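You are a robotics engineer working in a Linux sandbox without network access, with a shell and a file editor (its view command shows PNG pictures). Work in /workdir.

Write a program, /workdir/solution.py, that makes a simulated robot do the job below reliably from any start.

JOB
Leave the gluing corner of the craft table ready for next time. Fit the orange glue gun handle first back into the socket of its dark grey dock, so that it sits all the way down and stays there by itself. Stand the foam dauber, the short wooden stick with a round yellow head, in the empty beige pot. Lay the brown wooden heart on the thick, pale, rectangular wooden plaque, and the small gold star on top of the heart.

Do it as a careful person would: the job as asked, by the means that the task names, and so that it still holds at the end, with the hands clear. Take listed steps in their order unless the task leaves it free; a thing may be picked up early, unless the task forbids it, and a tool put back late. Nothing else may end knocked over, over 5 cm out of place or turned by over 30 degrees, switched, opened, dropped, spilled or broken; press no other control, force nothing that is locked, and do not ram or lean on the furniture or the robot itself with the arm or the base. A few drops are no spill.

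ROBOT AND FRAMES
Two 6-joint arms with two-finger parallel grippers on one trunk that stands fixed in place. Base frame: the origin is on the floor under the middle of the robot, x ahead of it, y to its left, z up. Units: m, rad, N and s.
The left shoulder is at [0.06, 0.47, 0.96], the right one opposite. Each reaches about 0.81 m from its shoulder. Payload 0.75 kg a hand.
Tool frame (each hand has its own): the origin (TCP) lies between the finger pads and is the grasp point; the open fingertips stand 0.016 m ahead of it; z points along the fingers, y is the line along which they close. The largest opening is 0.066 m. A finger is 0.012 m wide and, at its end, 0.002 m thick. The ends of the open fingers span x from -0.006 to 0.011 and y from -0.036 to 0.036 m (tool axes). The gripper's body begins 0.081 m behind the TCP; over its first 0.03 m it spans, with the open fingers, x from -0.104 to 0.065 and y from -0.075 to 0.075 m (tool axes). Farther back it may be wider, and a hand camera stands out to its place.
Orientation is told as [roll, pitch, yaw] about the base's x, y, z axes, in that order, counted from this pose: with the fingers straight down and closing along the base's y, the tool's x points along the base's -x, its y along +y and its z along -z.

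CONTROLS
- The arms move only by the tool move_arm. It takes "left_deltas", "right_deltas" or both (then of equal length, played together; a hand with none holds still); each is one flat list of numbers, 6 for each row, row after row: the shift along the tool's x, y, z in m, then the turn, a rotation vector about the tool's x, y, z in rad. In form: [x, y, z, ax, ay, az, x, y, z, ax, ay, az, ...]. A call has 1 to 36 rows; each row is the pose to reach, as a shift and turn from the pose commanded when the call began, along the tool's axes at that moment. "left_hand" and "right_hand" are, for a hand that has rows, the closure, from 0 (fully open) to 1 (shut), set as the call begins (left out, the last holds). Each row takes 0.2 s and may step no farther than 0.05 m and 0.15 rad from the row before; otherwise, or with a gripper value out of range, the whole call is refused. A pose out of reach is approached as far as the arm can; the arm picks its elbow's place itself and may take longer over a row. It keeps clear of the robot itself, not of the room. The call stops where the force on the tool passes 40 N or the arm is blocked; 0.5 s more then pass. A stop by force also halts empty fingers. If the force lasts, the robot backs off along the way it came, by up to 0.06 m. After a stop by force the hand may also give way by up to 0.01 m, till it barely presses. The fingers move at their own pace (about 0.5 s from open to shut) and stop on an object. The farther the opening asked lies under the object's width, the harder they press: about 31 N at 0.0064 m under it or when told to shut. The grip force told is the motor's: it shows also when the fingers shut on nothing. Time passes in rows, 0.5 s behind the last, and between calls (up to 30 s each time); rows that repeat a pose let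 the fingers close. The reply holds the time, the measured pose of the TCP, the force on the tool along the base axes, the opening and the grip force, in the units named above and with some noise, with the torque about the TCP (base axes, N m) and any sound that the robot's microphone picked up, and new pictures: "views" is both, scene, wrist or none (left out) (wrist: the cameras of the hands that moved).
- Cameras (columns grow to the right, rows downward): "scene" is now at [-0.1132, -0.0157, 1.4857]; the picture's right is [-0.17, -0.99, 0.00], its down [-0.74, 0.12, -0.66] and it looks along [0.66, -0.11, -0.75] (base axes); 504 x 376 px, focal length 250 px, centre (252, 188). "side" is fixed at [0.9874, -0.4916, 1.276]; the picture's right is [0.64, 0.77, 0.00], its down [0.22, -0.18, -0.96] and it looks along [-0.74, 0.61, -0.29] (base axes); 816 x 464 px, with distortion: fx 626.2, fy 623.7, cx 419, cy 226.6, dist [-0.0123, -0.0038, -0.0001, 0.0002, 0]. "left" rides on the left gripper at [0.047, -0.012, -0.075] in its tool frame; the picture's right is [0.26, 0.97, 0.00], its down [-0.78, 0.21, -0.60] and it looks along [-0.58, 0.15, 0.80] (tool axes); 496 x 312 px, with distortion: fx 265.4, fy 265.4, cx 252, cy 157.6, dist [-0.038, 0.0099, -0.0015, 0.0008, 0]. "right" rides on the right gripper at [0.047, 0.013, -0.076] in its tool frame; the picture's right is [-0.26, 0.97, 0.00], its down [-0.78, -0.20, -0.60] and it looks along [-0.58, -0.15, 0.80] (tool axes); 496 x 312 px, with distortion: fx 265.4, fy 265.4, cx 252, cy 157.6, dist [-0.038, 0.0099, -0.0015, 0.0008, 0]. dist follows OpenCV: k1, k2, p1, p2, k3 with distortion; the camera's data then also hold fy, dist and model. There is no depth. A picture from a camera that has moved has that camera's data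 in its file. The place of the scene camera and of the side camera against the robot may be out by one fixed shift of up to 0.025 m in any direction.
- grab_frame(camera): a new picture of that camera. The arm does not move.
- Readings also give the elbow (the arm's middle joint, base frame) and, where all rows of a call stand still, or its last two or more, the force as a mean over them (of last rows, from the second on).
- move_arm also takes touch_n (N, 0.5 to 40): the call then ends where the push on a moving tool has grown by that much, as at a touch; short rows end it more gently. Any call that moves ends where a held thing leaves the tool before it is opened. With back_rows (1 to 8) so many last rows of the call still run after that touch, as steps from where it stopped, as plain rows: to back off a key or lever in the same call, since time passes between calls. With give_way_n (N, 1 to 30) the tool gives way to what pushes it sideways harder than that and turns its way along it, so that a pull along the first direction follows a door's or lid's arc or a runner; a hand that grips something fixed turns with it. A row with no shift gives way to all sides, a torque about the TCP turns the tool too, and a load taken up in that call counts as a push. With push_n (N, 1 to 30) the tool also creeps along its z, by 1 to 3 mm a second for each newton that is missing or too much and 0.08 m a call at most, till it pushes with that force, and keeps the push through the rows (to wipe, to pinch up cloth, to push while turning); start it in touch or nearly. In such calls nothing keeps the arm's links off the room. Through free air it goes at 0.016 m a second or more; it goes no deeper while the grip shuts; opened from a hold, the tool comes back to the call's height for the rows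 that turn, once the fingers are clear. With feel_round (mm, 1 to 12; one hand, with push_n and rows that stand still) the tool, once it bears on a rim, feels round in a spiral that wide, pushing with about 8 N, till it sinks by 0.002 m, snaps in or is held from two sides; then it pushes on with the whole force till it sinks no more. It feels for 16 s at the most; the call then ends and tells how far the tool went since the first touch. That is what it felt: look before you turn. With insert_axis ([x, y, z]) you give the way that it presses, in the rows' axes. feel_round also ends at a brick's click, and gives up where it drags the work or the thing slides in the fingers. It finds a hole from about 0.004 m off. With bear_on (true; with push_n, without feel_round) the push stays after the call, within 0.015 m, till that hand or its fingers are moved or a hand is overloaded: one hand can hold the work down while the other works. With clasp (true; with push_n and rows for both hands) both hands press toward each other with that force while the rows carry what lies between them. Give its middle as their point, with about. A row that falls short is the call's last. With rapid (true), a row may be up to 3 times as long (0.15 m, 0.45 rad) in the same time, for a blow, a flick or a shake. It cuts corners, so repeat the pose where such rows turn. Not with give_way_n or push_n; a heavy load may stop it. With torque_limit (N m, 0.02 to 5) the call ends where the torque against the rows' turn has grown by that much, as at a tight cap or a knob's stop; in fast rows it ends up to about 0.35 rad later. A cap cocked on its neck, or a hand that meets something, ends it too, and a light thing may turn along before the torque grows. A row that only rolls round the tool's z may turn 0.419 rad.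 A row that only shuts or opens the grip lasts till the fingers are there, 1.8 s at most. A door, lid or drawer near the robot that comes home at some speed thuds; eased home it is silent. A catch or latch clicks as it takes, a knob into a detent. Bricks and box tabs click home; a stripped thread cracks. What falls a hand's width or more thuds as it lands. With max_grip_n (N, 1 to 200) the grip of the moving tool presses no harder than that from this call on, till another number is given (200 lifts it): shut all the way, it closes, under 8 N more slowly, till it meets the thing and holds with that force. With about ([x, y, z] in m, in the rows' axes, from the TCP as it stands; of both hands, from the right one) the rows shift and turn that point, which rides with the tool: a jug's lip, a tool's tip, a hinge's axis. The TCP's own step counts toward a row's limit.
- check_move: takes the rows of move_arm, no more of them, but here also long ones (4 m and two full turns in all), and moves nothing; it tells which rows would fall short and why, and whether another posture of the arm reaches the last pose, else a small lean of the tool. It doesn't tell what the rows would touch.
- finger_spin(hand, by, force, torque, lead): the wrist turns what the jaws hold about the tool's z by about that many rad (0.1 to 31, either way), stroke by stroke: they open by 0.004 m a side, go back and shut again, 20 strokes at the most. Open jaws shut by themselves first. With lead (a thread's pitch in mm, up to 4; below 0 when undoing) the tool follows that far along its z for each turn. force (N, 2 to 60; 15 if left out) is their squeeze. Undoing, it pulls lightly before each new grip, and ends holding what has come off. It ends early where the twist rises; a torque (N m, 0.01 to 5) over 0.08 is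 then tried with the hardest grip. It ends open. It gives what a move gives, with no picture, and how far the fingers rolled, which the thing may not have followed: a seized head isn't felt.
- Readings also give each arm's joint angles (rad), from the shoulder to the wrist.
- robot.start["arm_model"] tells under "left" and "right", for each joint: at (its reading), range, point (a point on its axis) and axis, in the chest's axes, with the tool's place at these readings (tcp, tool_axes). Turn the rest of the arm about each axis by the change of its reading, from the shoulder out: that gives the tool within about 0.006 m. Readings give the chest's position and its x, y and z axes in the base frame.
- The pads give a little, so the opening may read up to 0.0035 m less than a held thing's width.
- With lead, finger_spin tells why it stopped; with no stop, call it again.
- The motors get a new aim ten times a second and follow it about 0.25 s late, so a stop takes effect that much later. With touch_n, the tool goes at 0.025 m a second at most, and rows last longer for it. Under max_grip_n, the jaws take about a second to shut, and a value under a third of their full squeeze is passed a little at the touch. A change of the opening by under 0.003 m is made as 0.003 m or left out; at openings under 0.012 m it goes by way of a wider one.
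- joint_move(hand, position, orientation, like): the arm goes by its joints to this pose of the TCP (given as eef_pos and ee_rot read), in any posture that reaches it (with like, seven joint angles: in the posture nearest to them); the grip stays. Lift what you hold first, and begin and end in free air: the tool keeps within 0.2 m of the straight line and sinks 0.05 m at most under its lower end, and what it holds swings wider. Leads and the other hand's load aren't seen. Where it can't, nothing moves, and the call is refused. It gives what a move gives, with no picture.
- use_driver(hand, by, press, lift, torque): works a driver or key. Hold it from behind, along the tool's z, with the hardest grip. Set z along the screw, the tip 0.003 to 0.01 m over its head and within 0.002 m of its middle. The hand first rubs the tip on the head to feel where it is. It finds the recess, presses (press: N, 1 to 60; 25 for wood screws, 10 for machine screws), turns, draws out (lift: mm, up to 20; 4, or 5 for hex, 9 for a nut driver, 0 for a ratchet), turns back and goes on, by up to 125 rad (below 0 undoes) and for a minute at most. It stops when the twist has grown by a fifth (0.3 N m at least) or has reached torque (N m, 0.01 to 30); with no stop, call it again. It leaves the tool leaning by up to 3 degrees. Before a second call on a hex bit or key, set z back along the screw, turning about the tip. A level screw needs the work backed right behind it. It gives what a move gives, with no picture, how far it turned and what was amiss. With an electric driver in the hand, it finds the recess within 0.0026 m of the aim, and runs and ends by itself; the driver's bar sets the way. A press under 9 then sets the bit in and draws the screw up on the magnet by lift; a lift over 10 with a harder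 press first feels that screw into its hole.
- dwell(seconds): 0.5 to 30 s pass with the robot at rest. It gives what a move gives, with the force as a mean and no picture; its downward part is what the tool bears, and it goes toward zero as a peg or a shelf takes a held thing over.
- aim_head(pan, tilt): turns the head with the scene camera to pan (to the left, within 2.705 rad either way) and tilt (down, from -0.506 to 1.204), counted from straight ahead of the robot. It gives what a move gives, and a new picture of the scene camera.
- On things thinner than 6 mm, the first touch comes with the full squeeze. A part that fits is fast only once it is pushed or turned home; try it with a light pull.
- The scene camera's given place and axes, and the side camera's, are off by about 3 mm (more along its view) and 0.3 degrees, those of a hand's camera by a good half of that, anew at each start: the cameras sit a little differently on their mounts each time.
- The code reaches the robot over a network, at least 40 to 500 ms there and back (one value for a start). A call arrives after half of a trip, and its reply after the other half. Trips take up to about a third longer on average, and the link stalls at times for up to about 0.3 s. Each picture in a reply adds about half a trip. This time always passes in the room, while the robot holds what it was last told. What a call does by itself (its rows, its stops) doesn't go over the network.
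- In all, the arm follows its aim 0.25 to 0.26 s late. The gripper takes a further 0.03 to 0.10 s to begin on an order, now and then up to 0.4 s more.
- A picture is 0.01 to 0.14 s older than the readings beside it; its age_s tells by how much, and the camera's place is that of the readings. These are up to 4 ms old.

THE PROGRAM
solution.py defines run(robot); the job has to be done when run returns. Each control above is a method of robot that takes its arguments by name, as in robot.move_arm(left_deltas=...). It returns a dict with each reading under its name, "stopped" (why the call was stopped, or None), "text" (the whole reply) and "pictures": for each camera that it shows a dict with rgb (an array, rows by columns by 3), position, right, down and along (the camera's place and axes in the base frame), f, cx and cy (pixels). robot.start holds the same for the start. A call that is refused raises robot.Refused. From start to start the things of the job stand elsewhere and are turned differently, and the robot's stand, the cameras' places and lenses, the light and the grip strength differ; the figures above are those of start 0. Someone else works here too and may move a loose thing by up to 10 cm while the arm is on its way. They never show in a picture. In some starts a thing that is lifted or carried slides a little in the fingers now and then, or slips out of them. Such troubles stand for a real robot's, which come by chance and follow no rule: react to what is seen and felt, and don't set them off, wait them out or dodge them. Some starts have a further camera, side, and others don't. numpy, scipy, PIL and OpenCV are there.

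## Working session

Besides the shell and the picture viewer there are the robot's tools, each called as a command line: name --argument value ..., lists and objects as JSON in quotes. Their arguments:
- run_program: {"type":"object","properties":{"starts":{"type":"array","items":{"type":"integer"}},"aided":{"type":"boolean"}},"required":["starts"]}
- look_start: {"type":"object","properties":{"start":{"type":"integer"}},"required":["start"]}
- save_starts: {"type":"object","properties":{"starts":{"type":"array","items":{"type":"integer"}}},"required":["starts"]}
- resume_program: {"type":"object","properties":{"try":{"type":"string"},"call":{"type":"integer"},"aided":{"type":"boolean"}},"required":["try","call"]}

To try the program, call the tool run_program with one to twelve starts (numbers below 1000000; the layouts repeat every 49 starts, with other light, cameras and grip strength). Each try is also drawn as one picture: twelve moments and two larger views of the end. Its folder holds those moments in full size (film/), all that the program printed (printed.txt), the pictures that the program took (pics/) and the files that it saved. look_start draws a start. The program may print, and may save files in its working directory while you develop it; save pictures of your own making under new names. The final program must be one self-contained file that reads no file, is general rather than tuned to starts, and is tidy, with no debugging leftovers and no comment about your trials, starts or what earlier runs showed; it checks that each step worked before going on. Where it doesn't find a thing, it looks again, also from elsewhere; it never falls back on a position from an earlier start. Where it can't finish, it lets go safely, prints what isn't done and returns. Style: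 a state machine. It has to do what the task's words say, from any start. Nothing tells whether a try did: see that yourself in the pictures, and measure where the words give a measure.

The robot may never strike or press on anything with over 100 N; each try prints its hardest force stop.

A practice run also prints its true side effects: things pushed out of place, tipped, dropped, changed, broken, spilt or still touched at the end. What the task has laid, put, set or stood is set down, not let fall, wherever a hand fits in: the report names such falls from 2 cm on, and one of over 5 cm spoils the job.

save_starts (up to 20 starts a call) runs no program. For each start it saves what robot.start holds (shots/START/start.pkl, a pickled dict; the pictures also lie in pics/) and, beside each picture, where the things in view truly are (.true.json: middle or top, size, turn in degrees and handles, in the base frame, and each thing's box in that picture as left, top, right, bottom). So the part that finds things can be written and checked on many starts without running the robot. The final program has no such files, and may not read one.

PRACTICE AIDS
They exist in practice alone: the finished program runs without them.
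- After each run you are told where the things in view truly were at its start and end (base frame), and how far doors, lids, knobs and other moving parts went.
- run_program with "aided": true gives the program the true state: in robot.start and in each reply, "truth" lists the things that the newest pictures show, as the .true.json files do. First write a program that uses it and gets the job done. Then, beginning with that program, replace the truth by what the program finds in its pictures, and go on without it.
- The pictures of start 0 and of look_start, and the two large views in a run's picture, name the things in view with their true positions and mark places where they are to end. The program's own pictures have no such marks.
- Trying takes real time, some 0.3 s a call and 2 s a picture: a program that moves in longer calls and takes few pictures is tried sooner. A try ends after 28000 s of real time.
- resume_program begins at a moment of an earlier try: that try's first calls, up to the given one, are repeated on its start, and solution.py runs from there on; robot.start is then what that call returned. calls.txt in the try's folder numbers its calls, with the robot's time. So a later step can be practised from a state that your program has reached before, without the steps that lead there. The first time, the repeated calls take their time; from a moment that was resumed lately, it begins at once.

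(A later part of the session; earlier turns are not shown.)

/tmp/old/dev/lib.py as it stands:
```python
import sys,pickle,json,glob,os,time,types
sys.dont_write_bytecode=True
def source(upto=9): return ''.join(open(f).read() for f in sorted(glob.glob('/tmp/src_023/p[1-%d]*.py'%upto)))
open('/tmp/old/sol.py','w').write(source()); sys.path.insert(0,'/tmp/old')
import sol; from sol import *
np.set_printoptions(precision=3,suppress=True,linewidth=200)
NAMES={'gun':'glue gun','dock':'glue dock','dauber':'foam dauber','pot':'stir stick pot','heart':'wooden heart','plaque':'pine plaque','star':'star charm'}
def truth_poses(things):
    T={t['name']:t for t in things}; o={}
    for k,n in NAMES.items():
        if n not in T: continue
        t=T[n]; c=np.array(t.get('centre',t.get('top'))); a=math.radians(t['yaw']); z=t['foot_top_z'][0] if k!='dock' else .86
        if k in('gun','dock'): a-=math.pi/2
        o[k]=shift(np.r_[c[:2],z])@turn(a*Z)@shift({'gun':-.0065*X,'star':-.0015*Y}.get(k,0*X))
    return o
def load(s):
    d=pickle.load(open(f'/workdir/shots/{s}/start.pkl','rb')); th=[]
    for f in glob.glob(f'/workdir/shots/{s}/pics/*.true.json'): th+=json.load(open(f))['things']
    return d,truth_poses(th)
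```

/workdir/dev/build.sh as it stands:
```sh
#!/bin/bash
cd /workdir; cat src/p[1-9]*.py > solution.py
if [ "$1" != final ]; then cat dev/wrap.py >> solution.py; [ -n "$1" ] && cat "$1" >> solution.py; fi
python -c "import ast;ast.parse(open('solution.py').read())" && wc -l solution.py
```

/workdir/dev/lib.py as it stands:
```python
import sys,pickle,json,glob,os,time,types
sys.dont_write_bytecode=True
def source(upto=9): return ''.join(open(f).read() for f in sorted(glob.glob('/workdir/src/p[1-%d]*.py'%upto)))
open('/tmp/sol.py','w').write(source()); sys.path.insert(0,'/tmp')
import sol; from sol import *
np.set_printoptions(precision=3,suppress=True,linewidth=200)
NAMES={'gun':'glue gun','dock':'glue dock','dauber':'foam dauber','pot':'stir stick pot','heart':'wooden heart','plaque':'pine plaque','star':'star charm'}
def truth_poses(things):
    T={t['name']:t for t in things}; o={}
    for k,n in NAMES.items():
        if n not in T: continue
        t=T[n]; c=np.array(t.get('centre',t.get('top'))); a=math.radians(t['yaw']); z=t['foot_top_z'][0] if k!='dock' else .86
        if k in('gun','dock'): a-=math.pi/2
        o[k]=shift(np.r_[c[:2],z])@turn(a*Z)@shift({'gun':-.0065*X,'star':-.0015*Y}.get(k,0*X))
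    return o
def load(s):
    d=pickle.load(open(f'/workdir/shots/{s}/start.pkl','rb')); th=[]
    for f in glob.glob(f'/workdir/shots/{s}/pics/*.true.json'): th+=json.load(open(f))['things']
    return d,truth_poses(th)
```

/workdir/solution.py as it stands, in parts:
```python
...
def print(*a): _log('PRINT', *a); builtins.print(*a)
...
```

```bash
cd /workdir; cat src/p7_job.py
```

```text
# ---------------------------------------------------------------------------------- the job

State = enum.Enum('State', 'SURVEY PLAN SEARCH PUSH REACH GRIP DRAG CARRY HAND_OVER LOWER RELEASE '
                           'RECOVER SET_ASIDE INSPECT FINISH')
MOST_TRANSITIONS, MOST_PICKS, MOST_SEARCHES, MOST_LOWERINGS, MOST_HANDOVERS, MOST_INSPECTIONS = 300, 14, 4, 4, 4, 3


class Job:
    """The state machine. Each state is a method that returns the next one."""

    def __init__(self, robot):
        self.world = World(robot.start)
        self.driver = Driver(robot, self.world)
        self.step = self.leg = self.next_leg = self.shove = self.seat = self.origin = self.steady_width = None
        self.fallen, self.given_up, self.views, self.watched_from = set(), set(), {}, []
        self.shunned = {step.thing: [] for step in STEPS}
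        self.count = Counter()

    def run(self, state=State.SURVEY):
        for _ in range(MOST_TRANSITIONS):
            if state is State.FINISH:
                break
            state = self.attempt(getattr(self, state.name.lower())) or State.RECOVER
        self.finish()

    @staticmethod
    def attempt(action, *arguments):
        """The result of an action, or None if it meets with a setback or can't be worked out from what is known."""
        try:
            return action(*arguments)
        except (Setback, LookupError, ValueError) as setback:
            print(f'{action.__name__}: {setback}')
            return None

    # Looking.

    def look(self, camera, wanted):
        """Takes a picture; returns the things that it bears out, and those that have moved or are gone.

        A flat thing shows too faintly to be called gone unless it is looked for.
        """
        world, before = self.world, self.world.things()
        view = self.views[camera] = self.driver.picture(camera)
        seen = world.see(view, wanted, self.fallen)
        changed = {name for name in world.known - seen - set(world.holder)
                   if (world.is_gone(view, name, 0.25) if name in wanted
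                       else SHAPES[name].height > 0.03 and world.is_gone(view, name))}
        for name in seen - set(world.holder):
            leeway = 0.01 if SHAPES[name].lookalikes else 0.025
            if name not in before or norm(world.thing(name)[:3, 3] - before[name][:3, 3]) > leeway:
                changed.add(name)
            if camera != 'scene':
                world.vouch(view, name)
        world.confirmed -= changed
        return seen, changed

    def free_hands(self, target):
        """The empty hands, the nearer first."""
        return sorted(set(SIDES) - set(self.world.holder.values()), key=lambda side: norm(SHOULDER[side] - target))

    def aim_hand(self, side, target, distance, elevation, avoid=()):
        """Points a hand's camera at a point; returns whether it found a way to."""
        for tool in itertools.islice(viewpoints(self.world, side, target, distance, elevation, avoid), 3):
            goal = joint_angles(side, tool)
            if find_route(Clutter(self.world, side), self.world.joints(side), goal, OPEN):
                self.driver.travel(side, goal, **{f'{side}_hand': 0.0})
                return True
        return False

    def look_at(self, target, wanted, distance=0.27, avoid=()):
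        """Looks at a point with whichever free hand can; returns what look does, and the direction of view."""
        for side in self.free_hands(target):
            if OTHER[side] not in self.world.holder.values():
                self.driver.park(OTHER[side])
            if self.aim_hand(side, target, distance, 55, avoid):
                return *self.look(side, wanted), unit(target - self.world.tool(side)[:3, 3])
        return set(), set(), Z

    def watchers(self, target):
        """The cameras that watch a held thing: the other hand's, aimed from a new side, or the head's; and its own."""
        side = self.leg.side
        if not self.aim_hand(OTHER[side], target, 0.27 if self.step.rim else 0.23, 35, self.watched_from):
            return ['scene', side]
        self.watched_from.append(unit(target - self.world.tool(OTHER[side])[:3, 3]))
        return [OTHER[side], side]

    def may_have_slid(self):
        """Whether the hold has not been seen to be steady, or the fingers tell that it has changed since."""
        return self.steady_width is None or abs(self.world.opening[self.leg.side] - self.steady_width) > 0.0004

    def watch(self, cameras, wanted):
        """Looks at the held thing with these cameras; returns whether they bear out how it is held."""
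        world, name = self.world, self.step.thing
        before = world.in_hand(name)
        world.may_slide(name, 2.0 if self.may_have_slid() else 0.6)
        for camera in cameras:
            self.look(camera, wanted)
        borne_out = world.check_hold([self.views[camera] for camera in cameras], name)
        turned = norm(difference(world.in_hand(name), before)[3:]) > 10 * DEG
        self.steady_width = None if turned else world.opening[self.leg.side]
        return borne_out

    def watch_from_aside(self):
        name = self.step.thing
        return self.watch(self.watchers(apply(self.world.thing(name), SHAPES[name].middle)), {name})

    def confirm(self, name):
        """Checks a thing from close by, from several directions if need be; forgets it if it isn't there."""
        world, shape, tried, misses = self.world, SHAPES[name], [], 0
        while name in world.known - world.confirmed and len(tried) < (5 if shape.lookalikes else 3) and misses < 2:
            target, avoid = apply(world.thing(name), shape.middle), tried + world.sightings[name][-1:]
            seen, changed, direction = self.look_at(target, {name}, 0.19 + shape.extent, avoid)
            tried.append(direction)
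            misses += name in changed - seen
        if name not in world.confirmed:
            world.known.discard(name)
        return name in world.confirmed

    def missing(self):
        """The things whose places aren't sure, and that are still worth seeking."""
        needed = {'dock', *(name for step in self.open_steps()[:1] for name in (step.thing, step.support))}
        return [name for name in SHAPES if not self.world.is_sure(name)
                and self.count['searches', name] < (MOST_SEARCHES if name in needed else 1)]

    def overview(self):
        """Looks with the head, the free hands out of its way."""
        for side in self.free_hands(Z):
            self.driver.park(side)
        return self.look('scene', set(SHAPES) - set(self.world.holder))

    # Judging.

    def is_done(self, step):
        world = self.world
        if not {step.thing, step.support} <= world.known or step.thing in world.holder:
            return False
        on_support = inv(world.thing(step.support)) @ world.thing(step.thing)
        off, (sideways, height, tilt) = on_support[:3, 3] - step.seat, step.play
        return (norm(off[:2]) < sideways and abs(off[2]) < height and on_support[2, 2] > math.cos(tilt * DEG)
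                and (step.thing != 'gun' or on_support[0, 0] > 0.9))

    def open_steps(self):
        return [step for step in STEPS if not self.is_done(step) and step.thing not in self.given_up]

    def goal(self):
        """Where the held thing is to end, by the latest that is known of its support."""
        return self.seat if self.leg.relay else self.world.thing(self.step.support) @ self.seat

    def backed_off_freely(self, side, tool, opening, most):
        """The tool pose backed off as far as the arm and the things around allow, up to the most."""
        clutter = Clutter(self.world, side)
        for distance in np.arange(most, 0.03, -0.015):
            pose = backed_off(tool, distance)
            if np.isfinite(strain(side, pose, 0.03)) and clutter.gap_at(pose, opening) > 0.012:
                return pose
        return backed_off(tool, 0.04)

    # The states.

    def survey(self):
        for side in SIDES:
            self.driver.park(side)
        self.driver.call('aim_head', pan=0.0, tilt=0.85)
        self.overview()
        for side in SIDES:
            target = np.r_[np.mean(WORK_AREA, 0), TABLE] + 0.15 * SHOULDER[side] * Y - 0.04 * X
            if self.aim_hand(side, target, 0.34, 60):
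                self.look(side, set(SHAPES))
            self.driver.park(side)
        return State.PLAN

    def plan(self):
        if self.missing():
            return State.SEARCH
        if not self.open_steps():
            return State.INSPECT
        step = self.step = self.open_steps()[0]
        self.count['picks', step.thing] += 1
        if ({step.thing, step.support} <= self.world.known and step.support not in self.given_up
                and self.count['picks', step.thing] <= MOST_PICKS):
            planner = CarryPlanner(self.world, step, self.shunned[step.thing])
            askew = SHAPES[step.thing].is_flat and self.world.thing(step.thing)[2, 2] < math.cos(8 * DEG)
            self.shove = planner.plan_push() if askew else None
            self.leg = None if self.shove else planner.plan()
            if self.leg:
                return State.REACH
            self.shove = self.shove or planner.plan_push()
            if self.shove:
                return State.PUSH
        self.given_up.add(step.thing)
        return State.PLAN

    def search(self):
        """Finds a missing thing: where it was last, with the head, then all over the table's corner."""
        world, name = self.world, self.missing()[0]
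        last = world.thing(name)[:3, 3] if name in world.base else np.r_[np.mean(WORK_AREA, 0), TABLE]
        if not self.confirm(name):
            self.count['searches', name] += 1
            self.overview()
            places = sorted(world.table_points(0.13, 0.0), key=lambda place: norm(place - last))
            for target in [last, *places[:10]]:
                if self.confirm(name):
                    break
                self.look_at(target, {name}, avoid=[-Z] * (self.count['searches', name] % 2 == 0))
                self.fallen |= {name} & set(GRASPS)
        if self.confirm(name):
            self.count['searches', name] = 0
        return State.CARRY if world.holder else State.PLAN

    def push(self):
        """Shifts a thing that leans on another, or that can't be grasped where it is."""
        world, name, (side, start, stroke) = self.world, self.step.thing, self.shove
        planned = world.thing(name)
        tool = planned @ start
        self.driver.park(OTHER[side])
        far = self.backed_off_freely(side, tool, OPEN, 0.12)
        self.driver.travel(side, joint_angles(side, far), **{f'{side}_hand': 0.0})
        self.look(side, {name})
        self.driver.set_fingers(side, 0.0)
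        self.driver.arrive(side, backed_off(tool, 0.035), GENTLE, 0.004, 0.005)
        _, changed = self.look(side, {name})
        moved = difference(world.thing(name), planned)[:3]
        if not changed and norm(moved) < 0.01:
            tool = shift(moved) @ tool
            self.driver.arrive(side, tool, SLOW, 0.003, 0.0015)
            self.driver.slide(side, shift(stroke) @ tool, SLOW, learn=False)
            world.put(name, shift(PUSH * unit(stroke)) @ world.thing(name), TUMBLED)
            world.confirmed.discard(name)
            self.fallen.add(name)
        self.driver.slide(side, self.backed_off_freely(side, world.tool(side), 0.0, 0.1), GENTLE)
        return State.PLAN

    def reach(self):
        self.driver.park(OTHER[self.leg.side])
        return State.GRIP if self.close_in(self.leg) else State.PLAN

    def close_in(self, leg):
        """Brings the open fingers round the thing by stages; draws back and says no if it has been moved meanwhile."""
        world, name, side, grasp = self.world, self.step.thing, leg.side, leg.grasp
        planned, entry = world.thing(name), entry_pose(name, IDENTITY, grasp)
        far = self.backed_off_freely(side, planned @ entry, OPEN, 0.15)
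        self.driver.travel(side, joint_angles(side, far), **{f'{side}_hand': 0.0})
        stages = [(backed_off(planned @ entry, 0.065), GENTLE, 0.008, 0.005),
                  (backed_off(planned @ entry, 0.028), GENTLE, 0.003, 0.005),
                  (backed_off(planned @ entry, 0.009), SLOW, 0.002, 0.005)]
        stages += [(planned @ entry, SLOW, 0.003, 0.0022)] * (name == 'heart')
        for stage, (pose, *care) in enumerate(stages):
            seen, changed = self.look(side, {name})
            moved = difference(world.thing(name), planned)
            lost = stage > 1 and name not in seen
            if changed or lost or norm(moved[:3]) > 0.012 or norm(moved[3:]) > 12 * DEG:
                if lost:
                    world.confirmed.discard(name)
                    self.shunned[name].append((side, grasp))
                self.driver.slide(side, far, GENTLE)
                return False
            self.driver.arrive(side, world.thing(name) @ inv(planned) @ pose, *care,
                               **{f'{side}_hand': float(1 - GRASPS[name].opening / OPEN)})
        target = world.thing(name) @ grasp
        if name == 'star':
            self.driver.slide(side, shift(-0.001 * Z) @ target, SLOW, learn=False)
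        elif norm(self.driver.arrive(side, target, SLOW, 0.003, 0.0022)) > 0.006:
            raise Setback(f'the fingers are held up on their way round the {name}')
        return True

    def grip(self):
        self.origin = self.world.thing(self.step.thing)
        self.take(self.leg)
        self.count['handovers'] = 0
        if self.leg.dragged:
            return State.DRAG
        if self.origin[2, 2] > 0.9:
            self.steady_width = self.world.opening[self.leg.side]
        self.lift()
        return State.CARRY

    def take(self, leg):
        """Shuts the fingers on the thing and checks the hold by their width."""
        world, name, side, grasps = self.world, self.step.thing, leg.side, GRASPS[self.step.thing]
        thing = world.thing(name)
        self.driver.set_fingers(side, 0.0, grasps.force)
        if name == 'star' and 0.001 < world.opening[side] < 0.007:
            self.topple(side)
        if not grasps.widths[0] < world.opening[side] < grasps.widths[1]:
            self.shunned[name].append((side, leg.grasp))
            self.fallen.add(name)
            raise Setback(f'the fingers have shut to {world.opening[side]:.3f} m, which does not fit the {name}')
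        in_hand = inv(world.tool(side)) @ thing
        world.hold(name, side, shift(-(in_hand @ leg.grasp)[1, 3] * Y) @ in_hand)
        self.fallen.discard(name)
        self.leg, self.count['lowerings'], self.watched_from, self.steady_width = leg, 0, [], None

    def topple(self, side):
        """Tips over a flat thing that stands on its edge between the fingers."""
        self.driver.set_fingers(side, 0.016)
        self.driver.slide(side, shift(0.014 * Z) @ self.world.tool(side), SLOW)
        self.driver.slide(side, self.world.tool(side) @ shift(0.016 * Y), SLOW)

    def lift(self):
        """Raises the held thing straight up, clear of its support's rim if it is near that."""
        world, side, step = self.world, self.leg.side, self.step
        thing, support = world.thing(step.thing), world.thing(step.support)
        near = norm(thing[:2, 3] - support[:2, 3]) < 0.035
        top = support[2, 3] + step.seat[2] + step.rim + HOVER if near else TABLE + 0.035
        rise = max(top - apply(thing, SHAPES[step.thing].solids.corners)[:, 2].min(), 0.005)
        self.driver.slide(side, shift(rise * Z) @ world.tool(side), 0.6 * GENTLE)

    def steady(self):
        """While a held thing may have sagged in the fingers, looks at it and lifts it clear anew."""
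        for _ in range(3):
            if self.may_have_slid():
                self.watch_from_aside()
                self.lift()

    def drag(self):
        """Draws the held thing over the table to its stop, or as far as it comes."""
        world, name = self.world, self.step.thing
        self.attempt(self.driver.slide, self.leg.side, self.leg.stop @ inv(world.in_hand(name)), SLOW)
        self.seat = world.thing(name)
        return State.RELEASE

    def carry(self):
        """Takes the held thing to just over its place, or else to where the other hand can take over."""
        world, step, side = self.world, self.step, self.leg.side
        if self.missing():
            return State.SEARCH
        self.count['lowerings'] += 1
        if self.count['lowerings'] > 2 * MOST_LOWERINGS:
            return State.SET_ASIDE
        if SHAPES[step.thing].is_flat:
            self.watch([side], {step.thing})
        else:
            self.steady()
        self.driver.park(OTHER[side])
        planner = CarryPlanner(world, step, self.shunned[step.thing])
        grasp = inv(world.in_hand(step.thing))
        goal = planner.end_of(self.leg, grasp)
        if goal is None and step.thing == 'gun' and self.count['handovers'] < MOST_HANDOVERS:
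            self.count['handovers'] += 1
            meeting, self.next_leg = planner.handover(side, grasp)
            if self.next_leg:
                self.driver.travel(side, joint_angles(side, meeting @ grasp))
                return State.HAND_OVER
        if goal is None or step.support not in world.known or self.count['lowerings'] > MOST_LOWERINGS:
            self.shunned[step.thing].append(self.leg[:2])
            goal = planner.best_stop(side, grasp, self.origin)
            self.leg = self.leg._replace(stop=goal)
        self.seat = goal if self.leg.relay else inv(planner.support) @ goal
        rise = 0.04 if self.leg.relay else step.rim + HOVER
        self.driver.travel(side, joint_angles(side, shift(rise * Z) @ goal @ grasp))
        return State.LOWER

    def hand_over(self):
        """Passes the held thing to the other hand, unless it has turned in the fingers on its way."""
        giver = self.leg.side
        if self.watch_from_aside() and not self.may_have_slid() and self.close_in(self.next_leg):
            self.take(self.next_leg)
            self.let_go(giver)
        return State.CARRY

    def lower(self):
        """Sets the held thing down by stages, watched by its own hand and by the other, or else by the head."""
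        world, step, side = self.world, self.step, self.leg.side
        name, planned, rim = step.thing, self.goal(), 0.0 if self.leg.relay else step.rim
        wanted = {name} if self.leg.relay else {name, step.support}
        target, tight = apply(planned, min(SHAPES[name].height, 0.08) / 2 * Z) + rim * Z, rim and name == 'gun'
        tolerance = 0.006 if self.leg.relay else 0.0015 if tight else 0.003
        for stage, (height, leeway) in enumerate(((0.016, 2.5), (0.008, 1.5), (0.003, 1 if rim else 1.5))):
            if stage == 0 or stage == 1 and tight:
                cameras = self.watchers(target)
            if not self.watch(cameras, wanted) and self.count['lowerings'] < 3:
                raise Setback(f'the pictures do not show how the {name} is held')
            if wanted.intersection(self.missing()) or norm(self.goal()[:3, 3] - planned[:3, 3]) > 0.015:
                self.lift()
                return State.CARRY
            self.hold_over(rim + height + 0.002 * (rim > 0), leeway * tolerance)
        if rim:
            self.driver.slide(side, self.tool_over(rim - 0.012), SLOW, learn=False)
            if world.thing(name)[2, 3] > self.goal()[2, 3] + rim - 0.005:
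                raise Setback(f'the {name} has caught on the rim')
        if rim > 0.03:
            self.hold_over(0.012, 0.003, 0.6 * GENTLE)
        for depth in (0.002, 0.005):
            self.driver.slide(side, self.tool_over(-depth), SLOW, learn=False)
            if world.thing(name)[2, 3] < self.goal()[2, 3] + 0.0015:
                break
        if world.thing(name)[2, 3] > self.goal()[2, 3] + 0.007:
            raise Setback(f'the {name} does not go all the way down')
        return State.RELEASE

    def tool_over(self, height):
        """The tool's pose that has the held thing at this height over its goal."""
        return shift(height * Z) @ self.goal() @ inv(self.world.in_hand(self.step.thing))

    def hold_over(self, height, tolerance, pace=SLOW):
        origin = self.world.in_hand(self.step.thing)[:3, 3]
        self.driver.arrive(self.leg.side, self.tool_over(height), pace, tolerance, 0.004, origin)

    def release(self):
        """Opens the fingers, draws back and looks at the result."""
        world, name, side = self.world, self.step.thing, self.leg.side
        held, goal, wanted = world.thing(name), self.goal(), {name, self.step.support}
        yaw = difference(held, goal)[5]
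        world.put(name, nudge(goal, np.r_[held[:2, 3] - goal[:2, 3], 0, 0, 0, yaw]), SET_DOWN)
        world.confirmed.discard(name)
        if goal[2, 2] < 0.9:
            self.fallen.add(name)
        self.let_go(side)
        if norm(world.q[OTHER[side]] - PARKED) > 0.2:
            self.look(OTHER[side], wanted)
        self.look(side, wanted)
        self.confirm(name)
        return State.PLAN

    def let_go(self, side):
        """Opens the fingers and takes them off the thing the way they came."""
        world, name = self.world, self.step.thing
        self.driver.set_fingers(side, GRASPS[name].release)
        tool = entry_pose(name, world.thing(name), world.tool(side))
        if name == 'heart':
            self.driver.slide(side, shift(0.004 * Z) @ tool, SLOW)
        self.driver.slide(side, backed_off(tool, 0.035), 0.6 * GENTLE)
        self.driver.slide(side, self.backed_off_freely(side, tool, OPEN, 0.13), GENTLE, **{f'{side}_hand': 0.0})

    def recover(self):
        """Gets the working hand free again: with its thing, if it still has it."""
        world = self.world
        self.count['recoveries'] += 1
        if self.count['recoveries'] > 30:
            return State.FINISH
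        for name, side in list(world.holder.items()):
            if world.opening[side] < GRASPS[name].widths[0]:
                world.put(name, shift(np.r_[world.thing(name)[:2, 3], TABLE]), NEWLY_FOUND)
                world.known.discard(name)
                self.fallen.add(name)
        for side in self.free_hands(Z):
            self.draw_back(side)
        if world.holder:
            self.lift()
            return State.CARRY
        world.confirmed -= {self.step.thing} if self.step else set()
        return State.PLAN if world.overview else State.SURVEY

    def set_aside(self):
        """Gives up a carry: lets go of the thing on a free place, or else straight below."""
        world = self.world
        for name, side in list(world.holder.items()):
            if self.attempt(self.put_back, name, side) is None:
                self.attempt(self.put_down, side)
            world.put(name, world.thing(name), TUMBLED)
            world.confirmed.discard(name)
            self.fallen.add(name)
            self.attempt(self.driver.set_fingers, side, GRASPS[name].release)
        for side in SIDES:
            self.attempt(self.draw_back, side)
        return State.PLAN

    def put_back(self, name, side):
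        """Lowers a held thing onto a free place on the table; returns its pose there."""
        world = self.world
        goal = CarryPlanner(world, self.step).best_stop(side, inv(world.in_hand(name)), self.origin)
        tool = goal @ inv(world.in_hand(name))
        self.lift()
        self.driver.park(OTHER[side])
        self.driver.travel(side, joint_angles(side, shift(0.04 * Z) @ tool))
        self.driver.arrive(side, tool, SLOW, 0.005, 0.003)
        return goal

    def put_down(self, side):
        """Lowers a held thing straight down onto whatever lies under it."""
        clutter, tool, opening = Clutter(self.world, side), self.world.tool(side), self.world.opening[side]
        poses = (shift(-drop * Z) @ tool for drop in np.arange(0, tool[2, 3] - TABLE, 0.003))
        self.driver.slide(side, next((T for T in poses if clutter.gap_at(T, opening, 0.0) < 0.001), tool), SLOW)

    def draw_back(self, side):
        """Opens an empty hand and takes it away from the things and from the other hand."""
        tool = self.world.tool(side)
        if tool[2, 3] < TABLE + 0.2 or Clutter(self.world, side).gap_at(tool, self.world.opening[side]) < 0.03:
            self.driver.set_fingers(side, GRASPS[self.step.thing].release if self.step else OPEN)
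            self.driver.slide(side, self.backed_off_freely(side, tool, OPEN, 0.1), 0.6 * GENTLE)

    def inspect(self):
        """With the hands clear, checks that what was done still holds."""
        self.count['inspections'] += 1
        self.overview()
        again = (self.open_steps() or self.missing()) and self.count['inspections'] < MOST_INSPECTIONS
        return State.PLAN if again else State.FINISH

    def finish(self):
        """Leaves the hands empty and clear, and says what isn't done."""
        self.set_aside()
        for side in SIDES:
            self.attempt(self.driver.park, side)
        undone = [step.words for step in STEPS if not self.is_done(step)]
        print('Not done: ' + '; '.join(undone) + '.' if undone else 'The gluing corner is ready.')


def run(robot):
    Job(robot).run()
```

```bash
cd /workdir; cat src/p4_world.py
```

```text
# ---------------------------------------------------------------------------------- the filter

BLOCKS = [(side, part) for side in SIDES for part in ('joints', 'flex', 'mount')] + ['scene', *SHAPES]
SLOT = {block: np.arange(6 * k, 6 * k + 6) for k, block in enumerate(BLOCKS)}
STATES = 6 * len(BLOCKS)
IDENTITY = np.eye(4)


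def spread(shifts, degrees):
    """The covariance of a pose from its standard deviations."""
    return np.diag(np.r_[np.broadcast_to(shifts, 3), np.broadcast_to(degrees, 3) * DEG] ** 2)


FLEX = spread(0.0008, 0.2)
NEWLY_FOUND = spread((0.015, 0.015, 0.0004), (0.3, 0.3, 12))
TUMBLED = spread((0.015, 0.015, 0.008), 12)
SET_DOWN = spread((0.003, 0.003, 0.0015), (1.2, 1.2, 4))
IN_FINGERS = spread((0.002, 0.0008, 0.002), (2.5, 5, 2.5))

# The three edges of a finger that its own camera sees against the room.
FINGER_EDGES = np.array([((0.0058, 0.0001, 0.0159), (0.0008, 0.0001, 0.0159)),
                         ((-0.0039, 0.0007, 0.0098), (-0.0176, 0.0045, -0.0289)),
                         ((0.0092, 0.0052, 0.0096), (0.0162, 0.0198, -0.0246))])


class Evidence(namedtuple('Evidence', 'share edges colour')):
    """The share of a thing's outline in view, and the shares of that and of its colours that a picture bears out."""

    @property
    def score(self):
        return self.edges * (0.55 + 0.45 * self.colour)

    def is_plain(self, name):
        """Whether it is beyond doubt; the table's grain and edges can mimic the star and the plaque."""
        if name == 'plaque':
            return self.share > 0.75 and self.edges * self.colour > 0.35
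        return self.share > 0.5 and self.edges > (0.55 if name == 'star' else 0.45)


# Under the first score a thing is gone; over the second it is seen; over the third it is accepted at a new place.
SCORES = {'dock': (0.25, 0.40, 0.52), 'gun': (0.22, 0.38, 0.52), 'heart': (0.25, 0.42, 0.56), 'pot': (0.25, 0.42, 0.52),
          'dauber': (0.25, 0.42, 0.52), 'plaque': (0.20, 0.35, 0.48), 'star': (0.20, 0.36, 0.50)}


def read_pose(reply, side):
    T = shift(reply[f'{side}_eef_pos'])
    T[:3, :3] = Rotation.from_euler('xyz', reply[f'{side}_ee_rot']).as_matrix()
    return T @ FINGERS_DOWN


class World:
    """The true poses of hands, cameras and things, as far as readings and pictures tell them.

    An arm's state is an offset for each joint, a small flex of the tool that fades as the arm moves,
    and the error of its camera's mount. A thing's state nudges a base pose, on the table or in a hand.
    """

    def __init__(self, start):
        self.x, self.P = np.zeros(STATES), np.zeros((STATES, STATES))
        self.base, self.holder, self.known, self.confirmed = {}, {}, set(), set()
        self.q, self.opening, self.table_look, self.sightings, self.overview = {}, {}, {}, {}, None
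        self.reset('scene', spread(0.013, 0.4))
        for side in SIDES:
            self.reset((side, 'joints'), np.diag(np.radians([1.2, 0.8, 0.8, 3.2, 1.0, 3.0]) ** 2))
            self.reset((side, 'flex'), FLEX)
            self.reset((side, 'mount'), spread(0.0018, 0.25))
        self.read(start)
        self.mount = {side: inv(read_pose(start, side)) @ View(side, start['pictures'][side]).given for side in SIDES}

    def fork(self):
        twin = copy.copy(self)
        for field in ('x', 'P', 'base', 'holder', 'known', 'sightings'):
            setattr(twin, field, getattr(self, field).copy())
        return twin

    def reset(self, block, covariance):
        slot = SLOT[block]
        self.x[slot] = self.P[slot] = self.P[:, slot] = 0
        self.loosen(block, covariance)

    def loosen(self, block, covariance):
        self.P[np.ix_(SLOT[block], SLOT[block])] += covariance

    def read(self, reply):
        """Takes in the arms' readings."""
        for side in SIDES:
            q = joint_angles(side, read_pose(reply, side))
            travel = norm(q - self.q.get(side, q))
            kept, flex = math.exp(-travel / 0.5), SLOT[side, 'flex']
            self.x[flex] *= kept
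            self.P[flex] *= kept
            self.P[:, flex] *= kept
            self.loosen((side, 'flex'), (1 - kept ** 2) * FLEX)
            self.loosen((side, 'joints'), travel * (0.05 * DEG) ** 2 * np.eye(6))
            self.q[side], self.opening[side] = q, reply[f'{side}_grip_width']

    # Poses, at the present state or at another one.

    def joints(self, side):
        return self.q[side] + self.x[SLOT[side, 'joints']]

    def tool(self, side, x=None):
        x = self.x if x is None else x
        return tool_pose(side, self.q[side] + x[SLOT[side, 'joints']]) @ nudge(IDENTITY, x[SLOT[side, 'flex']])

    def readings_for(self, side, tool):
        """The joint readings at which the tool truly has this pose."""
        unflexed = tool @ inv(nudge(IDENTITY, self.x[SLOT[side, 'flex']]))
        return joint_angles(side, unflexed) - self.x[SLOT[side, 'joints']]

    def camera(self, view, x):
        if view.camera == 'scene':
            return nudge(view.given, x[SLOT['scene']])
        side = view.camera
        return self.tool(side, x) @ nudge(inv(tool_pose(side, self.q[side])) @ view.given, x[SLOT[side, 'mount']])

    def in_hand(self, name):
        return nudge(self.base[name], self.x[SLOT[name]])

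    def thing(self, name, x=None):
        x = self.x if x is None else x
        T = nudge(self.base[name], x[SLOT[name]])
        return self.tool(self.holder[name], x) @ T if name in self.holder else T

    def things(self, without=()):
        """The poses of the things that aren't held, also of those that have gone missing from there."""
        return {name: self.thing(name) for name in self.base if name not in without and name not in self.holder}

    def is_mapped(self):
        """Whether the places of all the tall things are sure."""
        return all(self.is_sure(name) for name, shape in SHAPES.items() if shape.height > 0.05)

    def is_sure(self, name):
        return name in self.holder or name in self.known & self.confirmed

    def arm(self, side, with_load=False):
        load = [(SHAPES[name].solids, self.thing(name)) for name in self.holder if self.holder[name] == side]
        return arm_parts(side, self.joints(side), self.opening[side]) + (load if with_load else [])

    def jacobian(self, pose_at, blocks):
        J, here = np.zeros((6, STATES)), pose_at(self.x)
        for k in np.concatenate([SLOT[block] for block in blocks if block in SLOT]):
            x = self.x.copy()
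            x[k] += 1e-4
            J[:, k] = difference(pose_at(x), here) / 1e-4
        return J

    def thing_jacobian(self, name):
        side = self.holder.get(name)
        return self.jacobian(lambda x: self.thing(name, x), [name, (side, 'joints'), (side, 'flex')])

    def camera_jacobian(self, view):
        blocks = [view.camera] + [(view.camera, part) for part in ('joints', 'flex', 'mount')]
        return self.jacobian(lambda x: self.camera(view, x), blocks)

    # What happens to things.

    def put(self, name, pose, covariance):
        self.holder.pop(name, None)
        self.base[name] = pose
        self.known.add(name)
        self.sightings[name] = []
        self.reset(name, covariance)

    def vouch(self, view, name):
        """Confirms a thing that shows plainly; one that has lookalikes must do so from two directions."""
        if self.evidence(view, name).is_plain(name):
            direction, earlier = unit(self.thing(name)[:3, 3] - view.eye), self.sightings[name]
            if SHAPES[name].lookalikes:
                self.sightings[name] = [*earlier, direction]
            if not SHAPES[name].lookalikes or any(direction @ other < math.cos(30 * DEG) for other in earlier):
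                self.confirmed.add(name)

    def hold(self, name, side, in_hand):
        self.put(name, in_hand, np.zeros((6, 6)))
        self.holder[name] = side
        self.may_slide(name, 1.0)

    def may_slide(self, name, scale):
        """Allows for a held thing having shifted or turned about the fingertips."""
        lever = np.eye(6)
        lever[:3, 3:] = np.cross(np.eye(3), self.in_hand(name)[:3, 3] - PAD).T
        self.loosen(name, scale ** 2 * lever @ IN_FINGERS @ lever.T)

    # Pictures.

    def prepare(self, view):
        """Sets a view's pose, masks the robot in it and samples the table's colour."""
        view.pose = self.camera(view, self.x)
        view.blocked[:] = 0
        for side in SIDES:
            doubt = math.sqrt(self.P[(SLOT[side, 'joints'][3],) * 2]) * 0.3 + 0.006
            parts = self.arm(side)
            if side == view.camera:
                parts = [(FINGER_BODY, T) for T in finger_poses(self.tool(side), self.opening[side])]
                doubt = 0.0012 + 2 * math.sqrt(self.P[(SLOT[side, 'mount'][0],) * 2])
            for body, T in parts:
                for frame in body.frames:
                    view.block(apply(T, frame), min(doubt / view.pixel_size(T[:3, 3]), 30))
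        table = self.table_points(0.012, 0.012)
        table = table[self.unhidden(view, table)]
        self.table_look[view.camera] = view.sample_table(table, self.table_look.get(view.camera))

    def table_points(self, step, margin):
        """Points on the free part of the table's corner, or all over the work area while the dock is unknown."""
        points = grid(*WORK_AREA, step) + TABLE * Z
        if 'dock' not in self.known:
            return points
        local = apply(inv(self.thing('dock')), points)
        return points[(CORNER.gaps(local) < -margin) & (FITTINGS.gaps(local) > margin)]

    def unhidden(self, view, points, owner=None, margin=-0.0008):
        """Which points of a thing, or of the table, show. A held thing is near the camera and gets a wider margin."""
        shown = view.shows(points)
        for name in self.known:
            T = inv(self.thing(name))
            grown = -0.0008 if name == owner else max(margin, 0.003) if self.holder.get(name) == view.camera else margin
            if shown.any():
                shown[shown] = ~SHAPES[name].solids.hides(apply(T, view.eye), apply(T, points[shown]), grown)
        return shown

    def outline(self, view, name):
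        """A thing's visible edge samples, in its own frame, and their share of all that could show from there."""
        T, shape = self.thing(name), SHAPES[name]
        eye = apply(inv(T), view.eye)
        points, directions = shape.contour(eye)
        shown, covered = self.unhidden(view, apply(T, points), name), shape.solids.hides(eye, points)
        if CONTAINER.get(name) in self.known:
            into = inv(self.thing(CONTAINER[name])) @ T
            if norm(into[:2, 3]) < 0.03 and into[2, 2] > 0.9:
                container, inside = SHAPES[CONTAINER[name]], apply(into, points)
                covered |= container.solids.hides(apply(into, eye), inside) | (inside[:, 2] < container.height)
                shown &= ~covered
        return points[shown], directions[shown], shown.sum() / max((~covered).sum(), 1)

    def evidence(self, view, name):
        T, shape = self.thing(name), SHAPES[name]
        points, directions, share = self.outline(view, name)
        if len(points) < 8:
            return Evidence(0.0, 0.0, 0.0)
        upper, points, directions = points[:, 2] > shape.height / 2, apply(T, points), directions @ T[:3, :3].T
        offsets, strengths = view.find_edges(view.project(points), view.across(points, directions)[0], 2)
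        tolerance = max(0.9, 0.0008 / view.pixel_size(points.mean(0)))
        edges = np.mean(view.sureness(strengths) * np.exp(-(offsets / tolerance) ** 4))
        spots = apply(T, shape.spot)
        shown = self.unhidden(view, spots + unit(view.eye - spots) * shape.spot_depth[:, None], name)
        shown &= np.bincount(shape.spot_colour, shown)[shape.spot_colour] > 1
        colour = view.colour_fit(spots[shown], shape.spot_colour[shown], np.zeros((1, 3)))[0] if shown.any() else 0.6
        if shape.face is not None and upper.any():
            colour *= self.clarity(view, name, points[upper], directions[upper])
        return Evidence(share, edges, colour)

    def clarity(self, view, name, points, directions):
        """From 0 to 1: how far stretches of a thing's upper outline stand out from the unevenness of its face.

        The face is taken without its blurred border, and without what lies on it and the shadow around that.
        """
        T, face = self.thing(name), SHAPES[name].face
        blur, sight = 3 * view.pixel_size(T[:3, 3]), unit(view.eye - T[:3, 3]) @ T[:3, :2]
        face = apply(T, face[(abs(face[:, :2]) + blur / np.sqrt(1 - sight ** 2) < face[:, :2].max(0) + 0.003).all(1)])
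        pixels = view.project(face[self.unhidden(view, face, name, blur + 0.009)])
        if len(pixels) < 20:
            return 0.6
        uneven = np.percentile([norm(view.contrast(pixels, axis), axis=1) for axis in np.eye(2)], 98)
        stretches = view.project(points[:, None] + np.linspace(-0.012, 0.012, 5)[:, None] * directions[:, None])
        steps = norm(np.median(view.contrast(stretches, view.across(points, directions)[0][:, None]), 1), axis=1)
        return np.mean(steps ** 2 / (steps ** 2 + (0.6 * uneven + 0.005) ** 2))

    def is_gone(self, view, name, share=0.6):
        """Whether a thing is plainly missing from a view that should show this share of it."""
        evidence = self.evidence(view, name)
        return evidence.share > share and evidence.score < SCORES[name][0]

    def correct(self, prior, J, errors, weights, scale):
        """One robust step from the present state toward the measured errors; returns the information used."""
        step = np.zeros(STATES)
        for _ in range(4):
            weighted = J.T * (weights / (1 + ((errors - J @ step) / scale) ** 2) ** 2)
            information = weighted @ J
            step = np.linalg.solve(np.eye(STATES) + self.P @ information, self.P @ weighted @ errors + prior - self.x)
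        self.x = self.x + step
        return information

    def settle_on(self, information):
        self.P = np.linalg.solve(np.eye(STATES) + self.P @ information, self.P)
        self.P = (self.P + self.P.T) / 2

    @staticmethod
    def edge_rows(view, points, directions, pose, pose_jacobian, camera_jacobian):
        """Pixels and normals of edge samples given in a moving frame, and how the state shifts them."""
        points = apply(pose, points)
        normals, rates = view.across(points, directions @ pose[:3, :3].T)
        J = (np.c_[rates, np.cross(points - pose[:3, 3], rates)] @ pose_jacobian
             - np.c_[rates, np.cross(points - view.eye, rates)] @ camera_jacobian)
        return view.project(points), normals, J

    def fit(self, view, names, reaches, prior=None):
        """Updates the state from the edges of these things, seeking them within ever smaller reaches."""
        prior = self.x.copy() if prior is None else prior
        camera, moves = self.camera_jacobian(view), {name: self.thing_jacobian(name) for name in names}
        information = np.zeros((STATES, STATES))
        for count, reach in enumerate(reaches):
            view.pose = self.camera(view, self.x)
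            if count % 3 == 0:
                outlines = {name: self.outline(view, name)[:2] for name in names}
            rows = [self.edge_rows(view, *outlines[name], self.thing(name), moves[name], camera) for name in names]
            if sum(len(row[0]) for row in rows) < 8:
                break
            pixels, normals, J = (np.concatenate(column) for column in zip(*rows))
            offsets, strengths = view.find_edges(pixels, normals, reach)
            information = self.correct(prior, J, offsets, 0.6 * view.sureness(strengths), 0.4 + 0.3 * reach)
        self.settle_on(information)
        view.pose = self.camera(view, self.x)

    def fit_fingers(self, view):
        """Finds where a hand's camera sits from the edges of the open fingers."""
        side, prior = view.camera, self.x.copy()
        points = np.concatenate([np.linspace(a, b, count) for (a, b), count in zip(FINGER_EDGES, (4, 12, 12))])
        directions = np.repeat(unit(FINGER_EDGES[:, 1] - FINGER_EDGES[:, 0]), (4, 12, 12), 0)
        camera = self.camera_jacobian(view)
        moves = self.jacobian(lambda x: self.tool(side, x), [(side, 'joints'), (side, 'flex')])
        for reach in (14, 10, 7, 5, 3, 3):
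            view.pose = self.camera(view, self.x)
            rows = [self.edge_rows(view, apply(T, points), directions @ T[:3, :3].T, self.tool(side), moves, camera)
                    for T in finger_poses(IDENTITY, self.opening[side])]
            pixels, normals, J = (np.concatenate(column) for column in zip(*rows))
            offsets = view.find_edges(pixels, normals, reach)[0]
            beside = [view.at(view.image, pixels + (offsets + d)[:, None] * normals).max(1) for d in (-4, 4)]
            clear = ((np.minimum(*beside) < 0.5) & (np.maximum(*beside) > 0.62)
                     & ((pixels > 8) & (pixels < view.size - 8)).all(1))
            information = self.correct(prior, J, offsets, 0.6 * clear, reach / 3)
        self.settle_on(information)

    def align(self, view, names):
        """Where the camera's pose is much in doubt, brings the outlines of the things roughly onto the picture."""
        camera, prior = self.camera_jacobian(view), self.x.copy()
        outlines = [(name, *self.outline(view, name)[:2], self.thing_jacobian(name)) for name in names]
        outlines = [outline for outline in outlines if len(outline[1])]
        if not outlines:
            return

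        def rows():
            """Two rows for each sample, one for either direction in the picture."""
            found = []
            for axis, (name, samples, _, moves) in itertools.product(view.pose[:3, :2].T, outlines):
                T = self.thing(name)
                found.append(self.edge_rows(view, samples, 0 * samples + axis @ T[:3, :3], T, moves, camera))
            return [np.concatenate(column) for column in zip(*found)]

        J = rows()[2]
        doubt = np.sqrt(np.median(((J @ self.P) * J).sum(1)))
        if doubt < 2.5:
            return
        points = np.vstack([apply(self.thing(name), samples) for name, samples, _, _ in outlines])
        directions = np.vstack([along @ self.thing(name)[:3, :3].T for name, _, along, _ in outlines])
        fitting = view.overlay(points, directions, int(min(3.5 * doubt + 4, 75)), min(0.8 * doubt, 8) * DEG)
        for _ in range(3):
            pixels, normals, J = rows()
            self.correct(prior, J, ((np.vstack([fitting] * 2) - pixels) * normals).sum(1), 4.0 / len(J), 1e3)
            view.pose = self.camera(view, self.x)

    def track(self, view):
        """Refines the state from the known things in a view; returns those that it bears out."""
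        names = sorted(name for name in self.known if self.outline(view, name)[2] > 0.15)
        start = self.fork()
        start.align(view, sorted(self.known - set(self.holder)))
        for _ in range(3):
            guess = start.fork()
            guess.fit(view, names, (6, 5, 4, 3, 2.5, 2, 2), self.x)
            seen = [name for name in names if guess.evidence(view, name).score > SCORES[name][1]]
            if seen == names or not seen:
                break
            names = seen
        if seen:
            self.x, self.P = guess.x, guess.P
        view.pose = self.camera(view, self.x)
        return set(seen)

    def borne_out(self, views, name):
        """The score of a held thing over several views, each counting by how much of the thing it shows.

        A flat thing lies in the hand's shadow, so that its colour tells little and its edges count twice.
        """
        for view in views:
            view.pose = self.camera(view, self.x)
        found = [self.evidence(view, name) for view in views]
        scores = [evidence.edges ** 2 if SHAPES[name].is_flat else evidence.score for evidence in found]
        shares = [evidence.share for evidence in found]
        return np.dot(shares, scores) / max(sum(shares), 0.3)

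    def fit_afresh(self, view, name, doubt):
        """Fits a thing whose outline may be off by this distance."""
        reach = np.clip(doubt / view.pixel_size(self.thing(name)[:3, 3]), 2, 10)
        self.fit(view, [name], np.linspace(reach, 2, round(doubt / 0.00067)))

    def guesses(self, view, name, poses, covariance, needed):
        """The states that result from fitting a thing at each of the poses, with their merits, if they score as needed.

        A thing that has been seen from close by is likelier to be where it was.
        """
        for pose in poses:
            guess = self.fork()
            guess.put(name, pose, covariance)
            guess.fit_afresh(view, name, 0.008 if covariance is TUMBLED else 0.004)
            evidence = guess.evidence(view, name)
            view.pose = self.camera(view, self.x)
            score = evidence.score - 0.07 * (covariance is TUMBLED)
            stays = name in self.confirmed and is_near(guess.thing(name), self.thing(name), 0.012, 15 * DEG)
            shown = evidence.colour > 0.45 and evidence.share > 0.5 - 0.25 * stays
            if shown and score > needed and not guess.overlaps(name):
                yield score + 0.12 * stays, guess

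    def adopt(self, guesses):
        """Goes over to the guess of most merit; returns whether there is one."""
        if guesses:
            vars(self).update(vars(max(guesses, key=lambda option: option[0])[1]))
        return bool(guesses)

    def overlaps(self, name):
        """Whether a thing would be in the table or off its edge, or in another thing that is not made to take it."""
        points = apply(self.thing(name), SHAPES[name].solids.points)
        if 'dock' in self.known and (apply(inv(self.thing('dock')), points.mean(0))[:2] > TABLE_EDGES).any():
            return True
        if name == 'dauber' and 'pot' in self.known and self.pierces_pot(points):
            return True
        others = [other for other in self.known - set(self.holder) - {name}
                  if name != CONTAINER.get(other) and other != CONTAINER.get(name)]
        return (points[:, 2].min() < TABLE - 0.008
                or any(SHAPES[other].solids.gap(apply(inv(self.thing(other)), points)) < -0.004 for other in others))

    def pierces_pot(self, points):
        """Whether a thing with these points would lie partly in the pot and partly outside its wall."""
        local = apply(inv(self.thing('pot')), points)
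        outside = norm(local[local[:, 2] < POT_RIM, :2], axis=1) - POT_RADIUS
        return (outside < -0.004).any() and (outside > 0.001).any()

    def unexplained(self, view, name, bearer, height):
        """The view without the edges of table and other things, or anything that covers a flat one at this height."""
        view = view.fork()
        for rim in TABLE_RIMS if 'dock' in self.known else ():
            view.block(apply(self.thing('dock'), rim), 3)
        for other in self.known - {name}:
            T, shape = self.thing(other), SHAPES[other]
            higher = apply(T, shape.solids.corners)[:, 2].max() > height + 0.002
            if SHAPES[name].is_flat and higher and other != bearer and SUPPORT.get(other) != name:
                for frame in shape.solids.frames:
                    view.block(apply(T, frame), 1.5)
            elif not other == bearer == CONTAINER.get(name):
                points, directions, _ = self.outline(view, other)
                for point, direction in zip(points, directions):
                    view.block(apply(T, point + np.outer((-0.004, 0, 0.004), direction)), 1.5)
        return view

    def search(self, view, name, near=None, fallen=False):
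        """Seeks a thing on the table, all over its corner or near a point, and on the things that can bear it."""
        shape, places = SHAPES[name], grid(*WORK_AREA, 0.004) + TABLE * Z
        if name != 'dock':
            places = self.table_points(0.003 if name == 'star' else 0.004, 0.008)
        if near is not None:
            places = places[norm(places[:, :2] - near[:2], axis=1) < 0.15]
        places = places[view.shows(places + shape.height / 2 * Z)] - TABLE * Z
        surfaces = [(None, TABLE, places, NEWLY_FOUND)]
        for other, height in BEARERS.get(name, ()):
            if other in self.known and other not in self.holder:
                T = self.thing(other)
                below = apply(inv(T), places + (T[2, 3] + height - 0.002) * Z)
                gaps = SHAPES[other].solids.gaps(below)
                surfaces.append((other, T[2, 3] + height, places[gaps < 0], NEWLY_FOUND))
                if fallen and shape.is_flat:
                    leaning = places[(gaps > -0.004) & (gaps < shape.extent)]
                    surfaces.append((other, T[2, 3] + 0.6 * height, leaning, TUMBLED))
        if fallen and not shape.is_flat:
            surfaces.append((None, TABLE + 0.008, places, TUMBLED))
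        guesses, needed = [], SCORES[name][2]
        if name in self.known:
            needed = max(needed, self.evidence(view, name).score + 0.12)
            poses = [self.thing(name) @ step for step in [IDENTITY, *shape.lookalikes]]
            guesses += self.guesses(view, name, poses, NEWLY_FOUND, needed)
        for bearer, height, places, covariance in surfaces:
            if len(places):
                rest_of_view = self.unexplained(view, name, bearer, height)
                for rest in shape.rests + shape.props * (bearer is None) if fallen else [IDENTITY]:
                    poses = rest_of_view.candidates(name, resting_poses(name, height, rest), places, 4 if bearer else 7)
                    poses += [pose @ step for pose in poses[:2] for step in shape.lookalikes]
                    guesses += self.guesses(rest_of_view, name, poses, covariance, needed)
        found = self.adopt(guesses)
        view.pose = self.camera(view, self.x)
        return found

    def search_in_hand(self, views, name):
        """Seeks a held thing that has slid along the fingers or turned between them, in views taken together."""
        side, before = self.holder[name], self.thing(name)
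        pivot, own_axis = self.tool(side) @ shift(PAD), self.in_hand(name)[:3, 2 if SHAPES[name].is_flat else 0]
        poses = [pivot @ turn(pitch * DEG * Y) @ turn(roll * DEG * own_axis) @ inv(pivot) @ before
                 for pitch in range(-42, 43, 3) for roll in range(-21, 22, 3)]
        slides = grid((-0.021, -0.021), (0.021, 0.021), 0.003) @ pivot[:3, [0, 2, 1]].T
        needed, guesses = max(self.borne_out(views, name) + 0.08, SCORES[name][1]), []
        best_view = views[0] if self.outline(views[0], name)[2] > 0.3 and not SHAPES[name].is_flat else views[-1]
        for pose in [before, *best_view.candidates(name, poses, slides, 10)]:
            guess = self.fork()
            guess.hold(name, side, inv(self.tool(side)) @ pose)
            guess.may_slide(name, 1.5)
            for view in views:
                guess.fit_afresh(view, name, 0.007)
            step = difference(guess.thing(name), before)
            merit = guess.borne_out(views, name) - 0.8 * norm(step[:3]) - 0.05 * norm(step[3:])
            guesses += [(merit, guess)] * bool(merit > needed)
        return self.adopt(guesses)

    def check_hold(self, views, name):
        """Whether the views, the hand's own last, bear out how a thing is held, if need be after a search."""
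        enough = 0.72 if SHAPES[name].is_flat else 0.59
        for _ in range(2):
            if self.borne_out(views, name) > enough or not self.search_in_hand(views, name):
                break
        return self.borne_out(views, name) > SCORES[name][2]

    def see(self, view, wanted, fallen=()):
        """Takes in a picture; returns the things seen. Wanted things, and those that are gone, are sought in it."""
        side = view.camera
        if side in SIDES and self.opening[side] > 0.05 and side not in self.holder.values():
            if self.P[(SLOT[side, 'mount'][0],) * 2] > 0.0003 ** 2:
                self.fit_fingers(view)
        for name in self.known - set(self.holder):
            self.loosen(name, spread((0.0002, 0.0002, 0), (0, 0, 0.1)))
        self.prepare(view)
        seen = self.track(view)
        for name in [name for name in SHAPES if name not in self.holder]:
            doubtful, near = name in wanted, None
            if name in self.known:
                evidence = self.evidence(view, name)
                doubtful = evidence.share > 0.25 if name in wanted else self.is_gone(view, name)
                if name in seen:
                    unsure = name in fallen or name not in self.confirmed
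                    doubtful &= evidence.score < (0.7 if unsure else 0.55 if SHAPES[name].lookalikes else 0)
                near = self.thing(name)[:3, 3] if name in self.confirmed | seen else None
            if doubtful and self.search(view, name, near, name in fallen):
                seen.add(name)
        if side == 'scene' and not self.holder:
            self.overview = view
        return seen

    def bare_spots(self, name):
        """Where a thing may be put for a while: where it is, and where the overview shows nothing unknown."""
        view, around = self.overview, np.vstack([0.02 * circle(Z, 6), 0.04 * circle(Z, 12)])
        places = self.table_points(0.025, 0.04)
        bare = view.mean_of(view.colour_maps(), list(COLOURS).index('pale'), around, places)
        return [np.r_[self.thing(name)[:2, 3], TABLE], *places[bare > 0.6]]
```

```bash
cd /workdir; export PYTHONPATH=.:$PYTHONPATH; dev/build.sh; timeout 500 python dev/fake.py 2 3 2>&1 | tail -15; dev/build.sh final; awk 'length>120' solution.py | wc -l; python -c "import solution; print('import ok')"; diff /tmp/final_b.py solution.py; cp solution.py /tmp/final_c.py; cp -r src /tmp/src_040
```

```text
2554 solution.py
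The gluing corner is ready.
2 calls 168 pics 64 robot 296s cpu 13s
The gluing corner is ready.
3 calls 143 pics 54 robot 251s cpu 10s
2442 solution.py
0
import ok
335c335
< POT_FLOOR, POT_RIM = 0.004, 0.080
---
> POT_FLOOR, POT_RIM, POT_RADIUS = 0.004, 0.080, 0.0274
387c387
<     shape.rod((0, 0, 0), (0, 0, POT_RIM), 0.0274, 10, (0, 24))
---
>     shape.rod((0, 0, 0), (0, 0, POT_RIM), POT_RADIUS, 10, (0, 24))
1206a1207,1208
>         if name == 'dauber' and 'pot' in self.known and self.pierces_pot(points):
>             return True
1210a1213,1218
> 
>     def pierces_pot(self, points):
>         """Whether a thing with these points would lie partly in the pot and partly outside its wall."""
>         local = apply(inv(self.thing('pot')), points)
>         outside = norm(local[local[:, 2] < POT_RIM, :2], axis=1) - POT_RADIUS
>         return (outside < -0.004).any() and (outside > 0.001).any()
```

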